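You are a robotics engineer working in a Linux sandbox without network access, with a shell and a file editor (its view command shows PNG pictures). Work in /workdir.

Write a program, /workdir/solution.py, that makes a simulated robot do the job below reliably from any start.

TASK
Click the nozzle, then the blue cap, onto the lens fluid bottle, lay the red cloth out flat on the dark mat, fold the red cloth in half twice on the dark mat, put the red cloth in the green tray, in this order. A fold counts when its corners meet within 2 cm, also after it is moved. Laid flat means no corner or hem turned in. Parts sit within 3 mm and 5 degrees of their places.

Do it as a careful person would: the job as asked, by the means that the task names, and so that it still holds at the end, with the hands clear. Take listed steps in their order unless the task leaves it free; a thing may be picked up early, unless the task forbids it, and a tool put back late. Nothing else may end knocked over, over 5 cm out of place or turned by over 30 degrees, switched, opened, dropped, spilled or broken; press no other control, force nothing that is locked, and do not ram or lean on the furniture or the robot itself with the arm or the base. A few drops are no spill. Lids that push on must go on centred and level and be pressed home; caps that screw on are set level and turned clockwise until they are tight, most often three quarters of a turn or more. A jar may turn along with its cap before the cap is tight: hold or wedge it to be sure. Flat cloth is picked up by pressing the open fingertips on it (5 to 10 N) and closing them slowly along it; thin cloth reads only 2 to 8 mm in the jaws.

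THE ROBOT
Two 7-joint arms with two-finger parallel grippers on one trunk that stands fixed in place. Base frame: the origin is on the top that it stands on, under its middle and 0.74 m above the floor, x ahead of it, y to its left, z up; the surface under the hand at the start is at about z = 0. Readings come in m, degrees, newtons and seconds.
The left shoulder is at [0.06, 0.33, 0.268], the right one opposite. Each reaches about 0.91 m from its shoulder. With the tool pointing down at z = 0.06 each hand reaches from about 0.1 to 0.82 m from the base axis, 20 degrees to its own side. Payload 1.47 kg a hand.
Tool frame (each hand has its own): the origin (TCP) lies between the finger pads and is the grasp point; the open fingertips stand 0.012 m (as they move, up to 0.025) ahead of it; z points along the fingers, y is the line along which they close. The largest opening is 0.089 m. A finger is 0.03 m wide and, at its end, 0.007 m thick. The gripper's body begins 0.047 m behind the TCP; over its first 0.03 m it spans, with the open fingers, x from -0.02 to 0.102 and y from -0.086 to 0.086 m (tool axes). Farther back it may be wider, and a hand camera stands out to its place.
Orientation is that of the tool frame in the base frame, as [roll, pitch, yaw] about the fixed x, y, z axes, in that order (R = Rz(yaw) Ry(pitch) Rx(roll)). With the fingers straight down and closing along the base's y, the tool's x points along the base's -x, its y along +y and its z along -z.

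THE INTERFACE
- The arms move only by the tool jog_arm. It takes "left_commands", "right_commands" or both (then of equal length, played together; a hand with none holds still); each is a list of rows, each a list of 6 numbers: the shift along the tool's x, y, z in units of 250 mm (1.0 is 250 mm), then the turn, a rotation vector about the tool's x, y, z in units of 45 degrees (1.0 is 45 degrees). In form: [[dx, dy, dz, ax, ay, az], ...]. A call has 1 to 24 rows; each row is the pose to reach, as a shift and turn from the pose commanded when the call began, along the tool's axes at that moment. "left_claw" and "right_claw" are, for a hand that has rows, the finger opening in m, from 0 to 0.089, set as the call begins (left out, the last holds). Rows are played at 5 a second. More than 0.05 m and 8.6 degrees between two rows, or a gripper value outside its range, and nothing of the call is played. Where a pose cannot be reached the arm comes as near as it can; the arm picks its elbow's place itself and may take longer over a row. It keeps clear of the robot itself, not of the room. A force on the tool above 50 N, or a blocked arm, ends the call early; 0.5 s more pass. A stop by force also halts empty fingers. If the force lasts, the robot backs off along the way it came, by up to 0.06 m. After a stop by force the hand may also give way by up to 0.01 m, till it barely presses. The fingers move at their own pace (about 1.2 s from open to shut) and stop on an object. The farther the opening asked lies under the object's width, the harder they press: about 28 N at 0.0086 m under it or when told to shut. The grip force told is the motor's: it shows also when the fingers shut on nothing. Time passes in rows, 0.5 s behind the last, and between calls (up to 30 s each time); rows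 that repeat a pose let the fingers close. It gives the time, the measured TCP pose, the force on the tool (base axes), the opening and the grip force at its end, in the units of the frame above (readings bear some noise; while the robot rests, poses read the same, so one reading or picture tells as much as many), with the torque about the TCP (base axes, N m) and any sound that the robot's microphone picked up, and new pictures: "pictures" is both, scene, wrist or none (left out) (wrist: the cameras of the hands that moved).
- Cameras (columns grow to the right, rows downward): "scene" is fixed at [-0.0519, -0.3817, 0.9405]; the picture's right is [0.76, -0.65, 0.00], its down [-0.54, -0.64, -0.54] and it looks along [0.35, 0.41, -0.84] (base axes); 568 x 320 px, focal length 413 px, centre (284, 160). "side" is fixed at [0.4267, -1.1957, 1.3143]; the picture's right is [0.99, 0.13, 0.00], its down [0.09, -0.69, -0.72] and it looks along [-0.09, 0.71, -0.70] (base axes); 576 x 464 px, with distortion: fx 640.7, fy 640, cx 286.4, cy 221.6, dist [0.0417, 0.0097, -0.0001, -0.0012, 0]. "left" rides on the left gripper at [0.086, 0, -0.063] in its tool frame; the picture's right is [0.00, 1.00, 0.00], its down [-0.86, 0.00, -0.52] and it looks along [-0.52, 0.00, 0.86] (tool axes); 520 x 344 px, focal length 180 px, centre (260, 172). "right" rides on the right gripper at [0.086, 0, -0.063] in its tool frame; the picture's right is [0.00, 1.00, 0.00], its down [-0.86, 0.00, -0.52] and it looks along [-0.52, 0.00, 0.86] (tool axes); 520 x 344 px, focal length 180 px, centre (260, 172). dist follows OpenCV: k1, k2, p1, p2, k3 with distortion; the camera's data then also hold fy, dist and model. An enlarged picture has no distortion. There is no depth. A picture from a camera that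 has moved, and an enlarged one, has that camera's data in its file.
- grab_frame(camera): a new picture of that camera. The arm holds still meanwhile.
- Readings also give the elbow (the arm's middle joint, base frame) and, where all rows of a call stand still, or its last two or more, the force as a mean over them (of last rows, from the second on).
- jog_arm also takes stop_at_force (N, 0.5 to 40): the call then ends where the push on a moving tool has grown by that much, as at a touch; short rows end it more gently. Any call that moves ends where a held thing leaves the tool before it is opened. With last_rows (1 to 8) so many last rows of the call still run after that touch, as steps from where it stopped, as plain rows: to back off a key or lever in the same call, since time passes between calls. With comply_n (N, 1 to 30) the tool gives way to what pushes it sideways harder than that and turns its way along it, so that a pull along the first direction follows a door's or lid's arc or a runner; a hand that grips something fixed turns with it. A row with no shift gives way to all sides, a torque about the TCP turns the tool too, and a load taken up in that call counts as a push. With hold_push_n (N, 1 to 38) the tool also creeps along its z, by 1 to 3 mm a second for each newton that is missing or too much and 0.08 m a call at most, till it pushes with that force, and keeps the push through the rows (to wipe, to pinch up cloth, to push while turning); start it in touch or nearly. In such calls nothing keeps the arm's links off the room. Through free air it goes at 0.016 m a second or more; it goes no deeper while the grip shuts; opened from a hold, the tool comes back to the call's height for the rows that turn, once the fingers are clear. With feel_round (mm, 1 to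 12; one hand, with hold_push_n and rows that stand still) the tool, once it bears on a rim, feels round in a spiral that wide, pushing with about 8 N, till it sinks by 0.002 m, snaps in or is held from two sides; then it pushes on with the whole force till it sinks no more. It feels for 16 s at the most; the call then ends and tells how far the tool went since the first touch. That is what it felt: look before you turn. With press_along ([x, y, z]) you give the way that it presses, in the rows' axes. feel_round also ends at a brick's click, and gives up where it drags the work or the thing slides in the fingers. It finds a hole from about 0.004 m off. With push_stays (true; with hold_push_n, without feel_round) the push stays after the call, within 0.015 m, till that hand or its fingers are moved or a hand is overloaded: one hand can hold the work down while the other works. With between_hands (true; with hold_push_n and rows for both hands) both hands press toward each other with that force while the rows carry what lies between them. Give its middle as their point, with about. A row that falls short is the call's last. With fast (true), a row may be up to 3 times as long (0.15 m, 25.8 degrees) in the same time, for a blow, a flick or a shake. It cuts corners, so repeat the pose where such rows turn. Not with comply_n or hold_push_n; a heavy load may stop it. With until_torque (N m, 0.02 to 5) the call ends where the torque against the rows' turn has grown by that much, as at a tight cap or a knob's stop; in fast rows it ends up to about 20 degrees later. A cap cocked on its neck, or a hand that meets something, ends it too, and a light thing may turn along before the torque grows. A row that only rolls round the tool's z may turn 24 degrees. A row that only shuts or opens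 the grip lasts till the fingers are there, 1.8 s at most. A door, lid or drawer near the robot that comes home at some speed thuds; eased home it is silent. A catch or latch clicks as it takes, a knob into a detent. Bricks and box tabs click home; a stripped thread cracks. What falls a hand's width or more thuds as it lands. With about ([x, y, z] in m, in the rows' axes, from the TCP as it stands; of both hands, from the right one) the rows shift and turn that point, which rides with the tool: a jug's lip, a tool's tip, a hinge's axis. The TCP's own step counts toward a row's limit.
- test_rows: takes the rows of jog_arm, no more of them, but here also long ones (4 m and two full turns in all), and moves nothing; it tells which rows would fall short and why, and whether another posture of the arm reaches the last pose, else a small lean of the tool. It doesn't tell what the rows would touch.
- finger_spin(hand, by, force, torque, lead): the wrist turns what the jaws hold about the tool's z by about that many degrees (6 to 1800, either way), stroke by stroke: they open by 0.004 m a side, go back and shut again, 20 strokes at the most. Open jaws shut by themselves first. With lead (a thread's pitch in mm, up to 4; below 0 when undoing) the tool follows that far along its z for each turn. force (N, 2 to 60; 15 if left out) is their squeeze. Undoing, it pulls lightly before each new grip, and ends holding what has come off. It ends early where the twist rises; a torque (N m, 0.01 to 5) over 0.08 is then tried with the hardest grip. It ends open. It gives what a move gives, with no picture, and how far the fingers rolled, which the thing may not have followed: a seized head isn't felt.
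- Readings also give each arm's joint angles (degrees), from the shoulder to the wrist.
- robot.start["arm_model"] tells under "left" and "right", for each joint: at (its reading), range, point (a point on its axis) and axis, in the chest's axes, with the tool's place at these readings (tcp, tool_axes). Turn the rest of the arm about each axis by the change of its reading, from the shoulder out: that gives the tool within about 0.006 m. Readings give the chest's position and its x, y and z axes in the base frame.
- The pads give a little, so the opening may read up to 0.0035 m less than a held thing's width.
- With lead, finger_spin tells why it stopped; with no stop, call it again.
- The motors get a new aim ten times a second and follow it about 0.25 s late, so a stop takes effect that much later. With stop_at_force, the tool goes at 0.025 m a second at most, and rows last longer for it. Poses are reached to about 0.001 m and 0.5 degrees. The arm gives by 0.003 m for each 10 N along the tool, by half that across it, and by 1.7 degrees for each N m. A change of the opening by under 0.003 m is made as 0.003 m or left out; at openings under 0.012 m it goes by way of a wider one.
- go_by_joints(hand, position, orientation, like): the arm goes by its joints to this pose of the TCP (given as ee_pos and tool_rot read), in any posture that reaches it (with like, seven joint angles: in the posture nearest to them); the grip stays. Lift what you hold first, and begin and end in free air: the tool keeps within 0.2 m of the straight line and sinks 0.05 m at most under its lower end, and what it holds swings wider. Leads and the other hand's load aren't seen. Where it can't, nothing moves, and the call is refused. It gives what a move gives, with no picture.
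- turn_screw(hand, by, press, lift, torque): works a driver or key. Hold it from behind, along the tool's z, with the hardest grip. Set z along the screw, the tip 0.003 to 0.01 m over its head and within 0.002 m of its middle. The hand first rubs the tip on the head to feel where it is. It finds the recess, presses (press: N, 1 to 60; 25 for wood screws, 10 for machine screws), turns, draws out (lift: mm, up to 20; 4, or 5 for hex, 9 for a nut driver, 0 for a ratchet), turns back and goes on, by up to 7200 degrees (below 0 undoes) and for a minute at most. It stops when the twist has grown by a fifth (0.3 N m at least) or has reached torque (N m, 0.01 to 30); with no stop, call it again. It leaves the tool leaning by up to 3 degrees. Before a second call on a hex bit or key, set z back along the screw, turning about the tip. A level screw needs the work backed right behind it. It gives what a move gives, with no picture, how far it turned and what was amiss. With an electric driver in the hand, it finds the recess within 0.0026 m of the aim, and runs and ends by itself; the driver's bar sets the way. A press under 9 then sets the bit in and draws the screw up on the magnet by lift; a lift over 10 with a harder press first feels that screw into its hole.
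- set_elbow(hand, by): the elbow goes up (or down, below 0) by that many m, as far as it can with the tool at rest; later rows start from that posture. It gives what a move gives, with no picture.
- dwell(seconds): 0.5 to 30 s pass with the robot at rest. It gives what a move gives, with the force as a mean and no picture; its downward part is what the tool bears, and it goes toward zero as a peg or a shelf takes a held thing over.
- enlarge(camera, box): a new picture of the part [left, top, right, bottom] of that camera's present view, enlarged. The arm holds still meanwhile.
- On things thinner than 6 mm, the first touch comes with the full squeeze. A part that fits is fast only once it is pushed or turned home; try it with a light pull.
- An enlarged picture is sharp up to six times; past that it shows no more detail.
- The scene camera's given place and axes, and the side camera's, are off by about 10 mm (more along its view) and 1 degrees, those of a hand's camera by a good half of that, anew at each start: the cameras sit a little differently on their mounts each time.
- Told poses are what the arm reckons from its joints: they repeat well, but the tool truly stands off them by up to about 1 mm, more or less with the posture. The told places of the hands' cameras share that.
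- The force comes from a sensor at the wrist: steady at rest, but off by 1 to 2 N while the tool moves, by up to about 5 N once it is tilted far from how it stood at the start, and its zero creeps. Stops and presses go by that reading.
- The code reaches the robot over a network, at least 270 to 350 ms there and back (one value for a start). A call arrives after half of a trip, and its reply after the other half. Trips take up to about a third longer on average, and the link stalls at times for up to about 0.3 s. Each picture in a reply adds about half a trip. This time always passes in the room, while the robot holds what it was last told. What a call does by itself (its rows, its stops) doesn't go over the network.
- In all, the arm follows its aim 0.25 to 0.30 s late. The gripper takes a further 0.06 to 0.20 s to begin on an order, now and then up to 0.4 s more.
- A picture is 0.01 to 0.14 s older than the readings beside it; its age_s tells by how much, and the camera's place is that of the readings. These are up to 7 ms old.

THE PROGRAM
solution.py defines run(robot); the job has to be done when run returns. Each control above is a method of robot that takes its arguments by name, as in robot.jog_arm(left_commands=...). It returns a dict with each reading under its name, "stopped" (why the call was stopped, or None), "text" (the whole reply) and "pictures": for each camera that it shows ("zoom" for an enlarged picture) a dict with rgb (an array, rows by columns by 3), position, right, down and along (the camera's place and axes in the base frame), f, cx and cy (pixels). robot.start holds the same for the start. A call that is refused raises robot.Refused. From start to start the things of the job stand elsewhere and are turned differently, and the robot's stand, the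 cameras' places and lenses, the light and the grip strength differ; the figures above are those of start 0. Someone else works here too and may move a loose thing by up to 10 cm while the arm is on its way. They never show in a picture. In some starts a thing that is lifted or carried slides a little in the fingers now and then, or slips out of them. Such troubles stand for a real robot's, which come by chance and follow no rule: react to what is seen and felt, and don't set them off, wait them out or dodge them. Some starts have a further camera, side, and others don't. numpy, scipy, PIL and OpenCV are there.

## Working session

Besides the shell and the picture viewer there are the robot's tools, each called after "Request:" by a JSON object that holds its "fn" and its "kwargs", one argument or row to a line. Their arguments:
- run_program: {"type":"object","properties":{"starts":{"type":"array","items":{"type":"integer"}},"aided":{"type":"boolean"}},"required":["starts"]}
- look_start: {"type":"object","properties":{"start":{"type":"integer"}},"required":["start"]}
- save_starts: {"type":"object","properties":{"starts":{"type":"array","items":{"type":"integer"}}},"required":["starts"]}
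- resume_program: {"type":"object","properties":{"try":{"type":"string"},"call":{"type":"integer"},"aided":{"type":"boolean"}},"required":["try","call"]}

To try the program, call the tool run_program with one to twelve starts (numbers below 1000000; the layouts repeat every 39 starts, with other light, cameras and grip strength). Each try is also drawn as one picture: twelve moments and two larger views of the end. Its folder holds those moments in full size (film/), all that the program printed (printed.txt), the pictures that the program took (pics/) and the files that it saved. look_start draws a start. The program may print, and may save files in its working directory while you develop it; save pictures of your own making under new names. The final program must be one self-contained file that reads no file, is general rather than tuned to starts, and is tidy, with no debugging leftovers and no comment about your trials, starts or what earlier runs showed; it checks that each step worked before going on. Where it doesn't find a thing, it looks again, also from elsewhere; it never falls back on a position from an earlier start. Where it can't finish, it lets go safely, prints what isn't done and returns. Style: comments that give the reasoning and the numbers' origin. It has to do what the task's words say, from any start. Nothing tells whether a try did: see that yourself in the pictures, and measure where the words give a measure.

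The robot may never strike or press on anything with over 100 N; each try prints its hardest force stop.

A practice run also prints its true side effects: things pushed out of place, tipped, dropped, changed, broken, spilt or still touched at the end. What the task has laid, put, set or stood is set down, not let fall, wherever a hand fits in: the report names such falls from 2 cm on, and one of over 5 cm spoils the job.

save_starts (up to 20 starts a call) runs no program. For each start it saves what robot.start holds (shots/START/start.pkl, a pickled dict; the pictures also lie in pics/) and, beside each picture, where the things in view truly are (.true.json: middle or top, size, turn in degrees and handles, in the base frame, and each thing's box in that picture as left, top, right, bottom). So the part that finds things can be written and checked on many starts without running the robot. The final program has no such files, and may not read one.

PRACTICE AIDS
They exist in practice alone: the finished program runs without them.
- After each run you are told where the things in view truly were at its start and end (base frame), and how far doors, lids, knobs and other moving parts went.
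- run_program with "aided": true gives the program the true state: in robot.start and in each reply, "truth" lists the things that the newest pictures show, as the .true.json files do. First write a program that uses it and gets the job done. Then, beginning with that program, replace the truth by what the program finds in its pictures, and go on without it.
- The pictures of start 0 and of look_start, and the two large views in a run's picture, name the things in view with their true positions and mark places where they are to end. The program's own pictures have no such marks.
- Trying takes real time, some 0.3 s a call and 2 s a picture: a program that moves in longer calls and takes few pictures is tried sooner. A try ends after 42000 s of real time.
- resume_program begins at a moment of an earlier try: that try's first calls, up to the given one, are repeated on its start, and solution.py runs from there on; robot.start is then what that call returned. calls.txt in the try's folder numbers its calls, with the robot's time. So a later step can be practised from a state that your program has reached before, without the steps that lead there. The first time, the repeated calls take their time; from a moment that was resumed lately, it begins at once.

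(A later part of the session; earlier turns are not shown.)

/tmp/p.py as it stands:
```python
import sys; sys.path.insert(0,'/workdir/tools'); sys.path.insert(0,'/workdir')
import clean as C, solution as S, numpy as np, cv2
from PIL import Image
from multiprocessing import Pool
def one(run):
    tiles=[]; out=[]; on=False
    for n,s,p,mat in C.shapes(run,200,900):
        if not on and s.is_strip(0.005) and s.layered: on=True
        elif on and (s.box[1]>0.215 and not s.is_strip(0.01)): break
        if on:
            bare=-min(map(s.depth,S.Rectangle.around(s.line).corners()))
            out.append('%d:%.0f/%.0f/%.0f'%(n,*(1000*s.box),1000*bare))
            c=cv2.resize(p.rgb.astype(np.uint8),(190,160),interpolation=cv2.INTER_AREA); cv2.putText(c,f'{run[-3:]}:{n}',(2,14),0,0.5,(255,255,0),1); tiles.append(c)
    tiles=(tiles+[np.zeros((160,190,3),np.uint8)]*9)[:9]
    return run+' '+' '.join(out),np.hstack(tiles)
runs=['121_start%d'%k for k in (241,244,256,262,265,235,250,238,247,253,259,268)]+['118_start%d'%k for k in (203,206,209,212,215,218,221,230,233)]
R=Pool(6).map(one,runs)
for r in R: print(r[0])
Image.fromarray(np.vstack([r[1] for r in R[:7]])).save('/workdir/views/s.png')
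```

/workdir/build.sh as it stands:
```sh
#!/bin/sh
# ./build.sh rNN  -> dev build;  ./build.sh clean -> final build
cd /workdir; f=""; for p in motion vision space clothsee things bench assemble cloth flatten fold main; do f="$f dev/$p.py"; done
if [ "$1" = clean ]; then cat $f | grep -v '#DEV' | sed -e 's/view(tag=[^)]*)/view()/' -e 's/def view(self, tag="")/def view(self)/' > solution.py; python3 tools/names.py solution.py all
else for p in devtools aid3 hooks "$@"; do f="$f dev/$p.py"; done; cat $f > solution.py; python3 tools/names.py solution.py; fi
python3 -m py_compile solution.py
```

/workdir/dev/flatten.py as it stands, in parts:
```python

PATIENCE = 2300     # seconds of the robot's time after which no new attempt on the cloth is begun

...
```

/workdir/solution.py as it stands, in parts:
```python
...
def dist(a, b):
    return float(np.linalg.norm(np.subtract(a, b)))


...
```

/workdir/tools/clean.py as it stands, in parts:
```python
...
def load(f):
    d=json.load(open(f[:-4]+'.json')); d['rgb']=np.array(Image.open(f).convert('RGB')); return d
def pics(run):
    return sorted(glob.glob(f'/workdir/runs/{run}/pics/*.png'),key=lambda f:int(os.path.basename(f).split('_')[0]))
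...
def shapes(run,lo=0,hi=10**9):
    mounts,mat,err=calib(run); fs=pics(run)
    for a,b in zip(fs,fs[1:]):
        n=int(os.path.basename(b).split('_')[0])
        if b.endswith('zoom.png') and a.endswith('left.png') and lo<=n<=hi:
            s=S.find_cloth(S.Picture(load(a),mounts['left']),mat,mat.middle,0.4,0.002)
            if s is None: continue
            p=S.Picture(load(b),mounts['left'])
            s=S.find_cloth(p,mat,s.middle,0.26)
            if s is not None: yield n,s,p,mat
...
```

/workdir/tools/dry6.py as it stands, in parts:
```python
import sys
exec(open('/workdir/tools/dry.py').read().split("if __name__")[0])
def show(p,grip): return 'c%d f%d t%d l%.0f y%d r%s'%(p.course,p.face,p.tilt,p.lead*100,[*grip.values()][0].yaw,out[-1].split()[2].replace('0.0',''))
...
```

View /workdir/views/s.png

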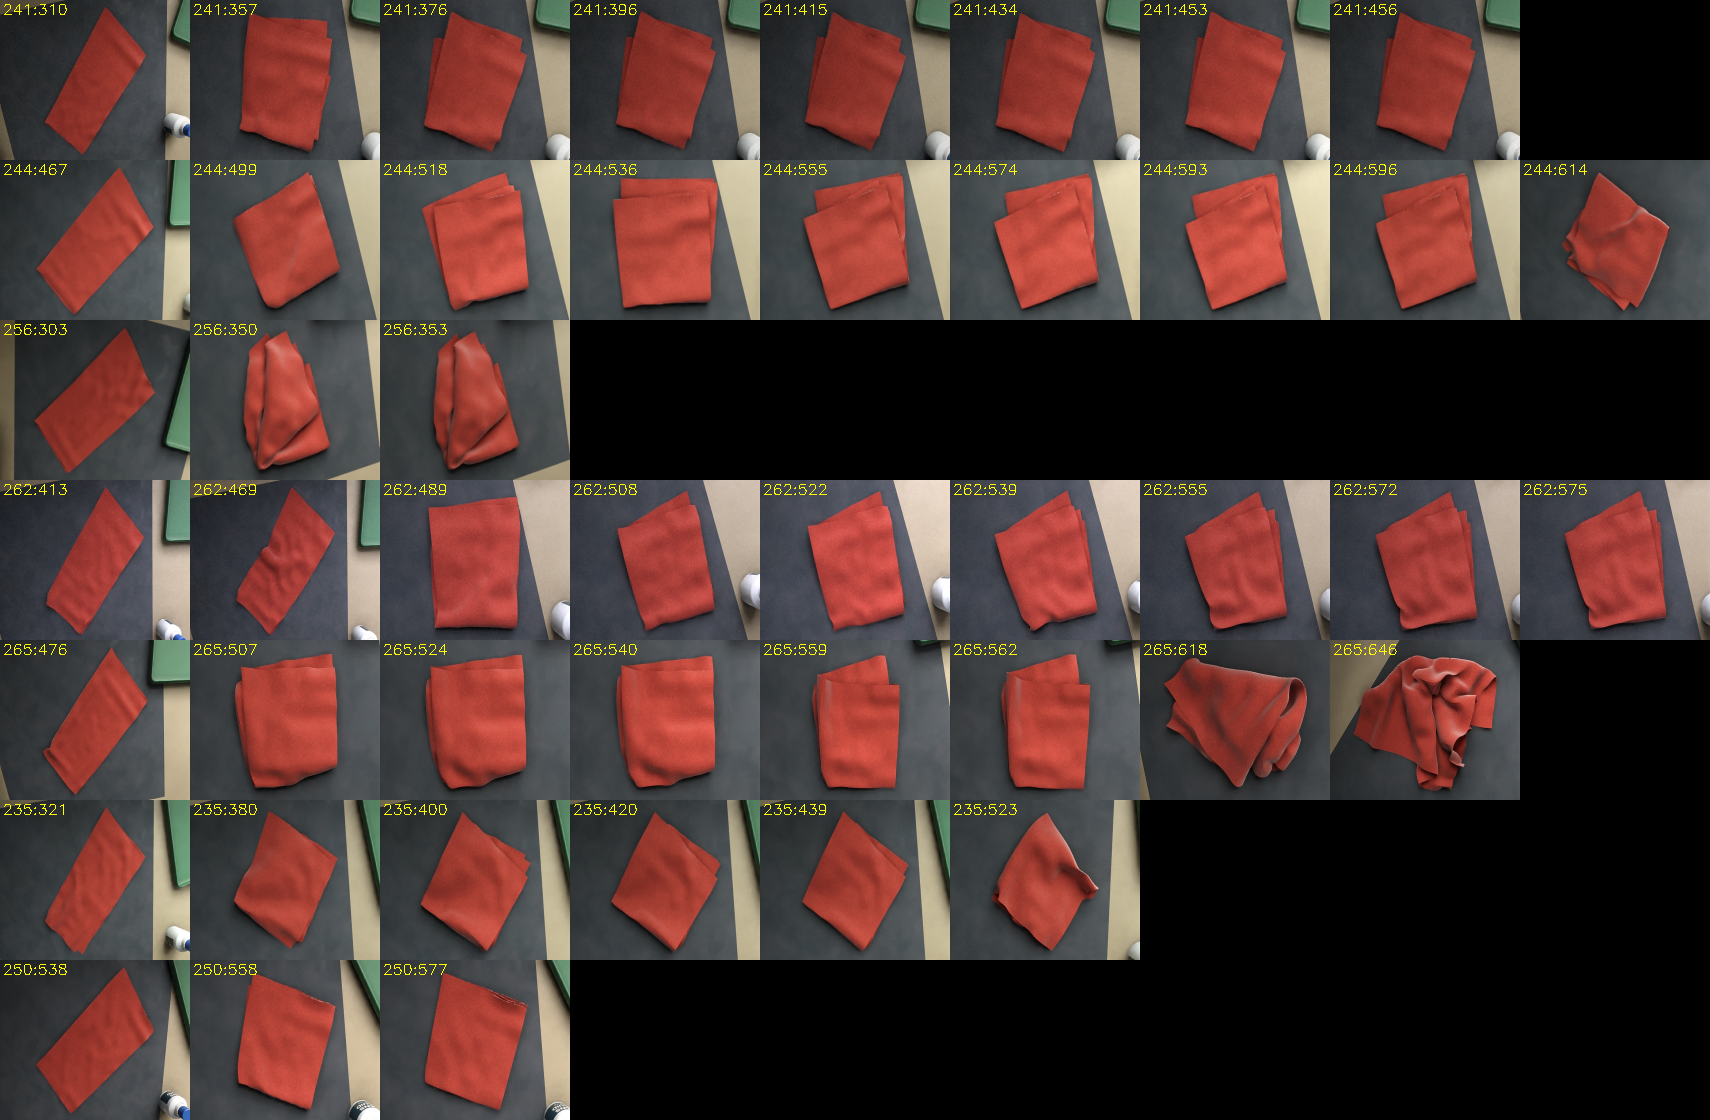

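```bash
cd /workdir; cat > /tmp/q.py <<'E'
import sys,itertools; sys.path.insert(0,'/workdir/tools'); sys.path.insert(0,'/workdir')
import clean as C, solution as S, numpy as np, cv2
from PIL import Image
from multiprocessing import Pool
T={238:[[0.502,-0.121,0.005],[0.494,-0.12,0.005],[0.49,-0.124,0.006],[0.499,-0.13,0.005]],244:[[0.486,-0.039,0.009],[0.482,-0.042,0.009],[0.478,-0.04,0.008],[0.475,-0.038,0.005]],247:[[0.521,0.014,0.005],[0.508,0.016,0.007],[0.506,0.015,0.008],[0.508,0.003,0.005]],250:[[0.574,-0.033,0.005],[0.547,-0.045,0.009],[0.562,-0.035,0.006],[0.57,-0.032,0.005]],253:[[0.574,-0.071,0.005],[0.564,-0.068,0.005],[0.566,-0.068,0.005],[0.561,-0.076,0.005]],259:[[0.501,-0.022,0.01],[0.506,-0.02,0.01],[0.491,-0.027,0.005],[0.502,-0.021,0.01]],262:[[0.49,-0.071,0.005],[0.483,-0.077,0.006],[0.476,-0.078,0.008],[0.483,-0.073,0.005]],265:[[0.497,-0.057,0.01],[0.487,-0.057,0.01],[0.483,-0.061,0.015],[0.484,-0.071,0.005]],268:[[0.467,0.048,0.008],[0.458,0.039,0.005],[0.451,0.043,0.011],[0.454,0.048,0.01]]}
def one(k):
    run='121_start%d'%k
    n,s,p,_=[x for x in C.shapes(run,200) if x[1].area>0.85*S.SIDE**2][-2]
    last=C.load([f for f in C.pics(run) if f.endswith('zoom.png')][-1])['rgb']
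    t=np.vstack([cv2.resize(x.astype(np.uint8),(210,190),interpolation=cv2.INTER_AREA) for x in (p.rgb,last)]); cv2.putText(t,str(k),(2,14),0,0.5,(255,255,0),1)
    return '%d corners %.1f mm; flat area %.2f missing %s'%(k,1000*max(S.dist(a,b) for a,b in itertools.combinations(T[k],2)),s.area/S.SIDE**2,(1000*s.missing).round()),t
R=Pool(6).map(one,list(T))
for r in R: print(r[0])
Image.fromarray(np.hstack([r[1] for r in R])).save('/workdir/views/s.png')
E
python3 /tmp/q.py; grep -n -i -E "trial|earlier run|runs? [0-9]|start [0-9]|debug|truth|showed|TODO|pickle|\bopen\(" solution.py; grep -n "print(" solution.py; wc -l solution.py
```

```text
238 corners 12.4 mm; flat area 0.98 missing [ 3.  4. -1. -1.]
244 corners 11.7 mm; flat area 1.00 missing [-2.  3.  5.  7.]
247 corners 17.0 mm; flat area 1.00 missing [ 8.  3.  7. -0.]
250 corners 29.8 mm; flat area 1.04 missing [3. 2. 4. 4.]
253 corners 13.9 mm; flat area 1.00 missing [ 6.  3.  4. -1.]
259 corners 17.3 mm; flat area 1.04 missing [5. 6. 2. 2.]
262 corners 15.9 mm; flat area 1.01 missing [5. 2. 6. 3.]
265 corners 19.7 mm; flat area 1.00 missing [-2.  3.  2.  4.]
268 corners 17.0 mm; flat area 0.99 missing [1. 2. 7. 1.]
1732:                print("Trying again:", setback)
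2362:            print("Trying again:", setback)
2406:                print("Trying again:", setback)
2460:            print("Trying again:", setback)
2476:            print(f"The {hand} hand is not clear: {problem}")
2495:        print(f"Stopped: {problem}. Not done: {'; '.join(STEPS[len(done):])}.")
2496 solution.py
```

View /workdir/views/s.png

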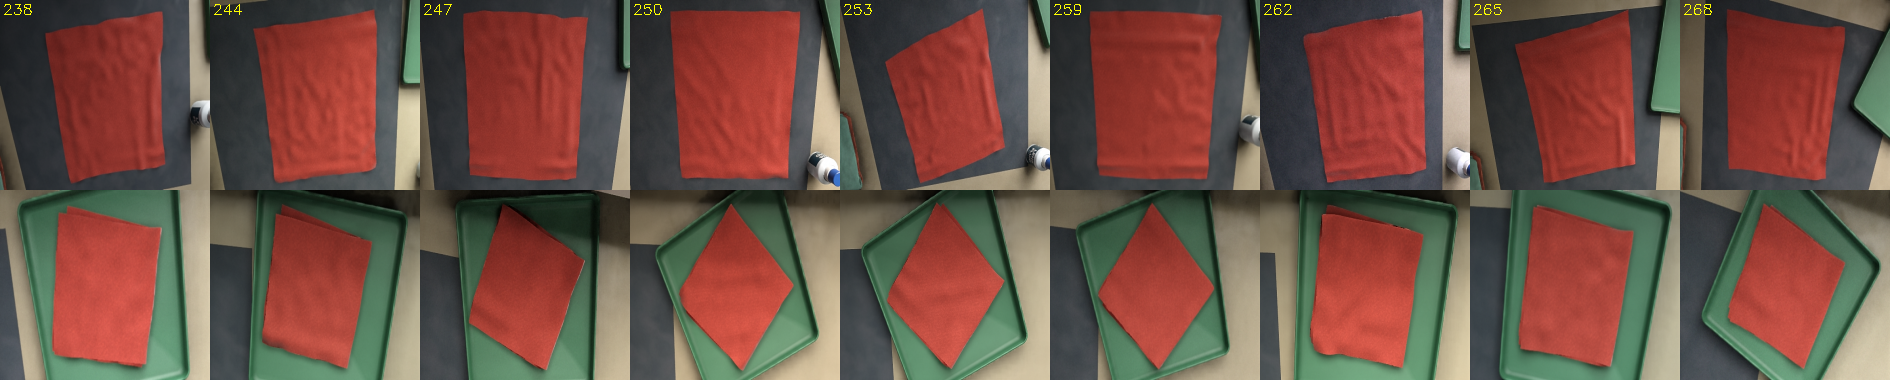

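```bash
cd /workdir; sed -i 's/^PATIENCE = 2300 /PATIENCE = 4800 /' dev/flatten.py; ./build.sh clean; diff runs/121_start238/solution.py solution.py; python3 -c "import solution; print(solution.PATIENCE, solution.run)"
```

```text
1621c1621
< PATIENCE = 2300     # seconds of the robot's time after which no new attempt on the cloth is begun
---
> PATIENCE = 4800     # seconds of the robot's time after which no new attempt on the cloth is begun
4800 <function run at 0x7f0c4eb477e0>
```

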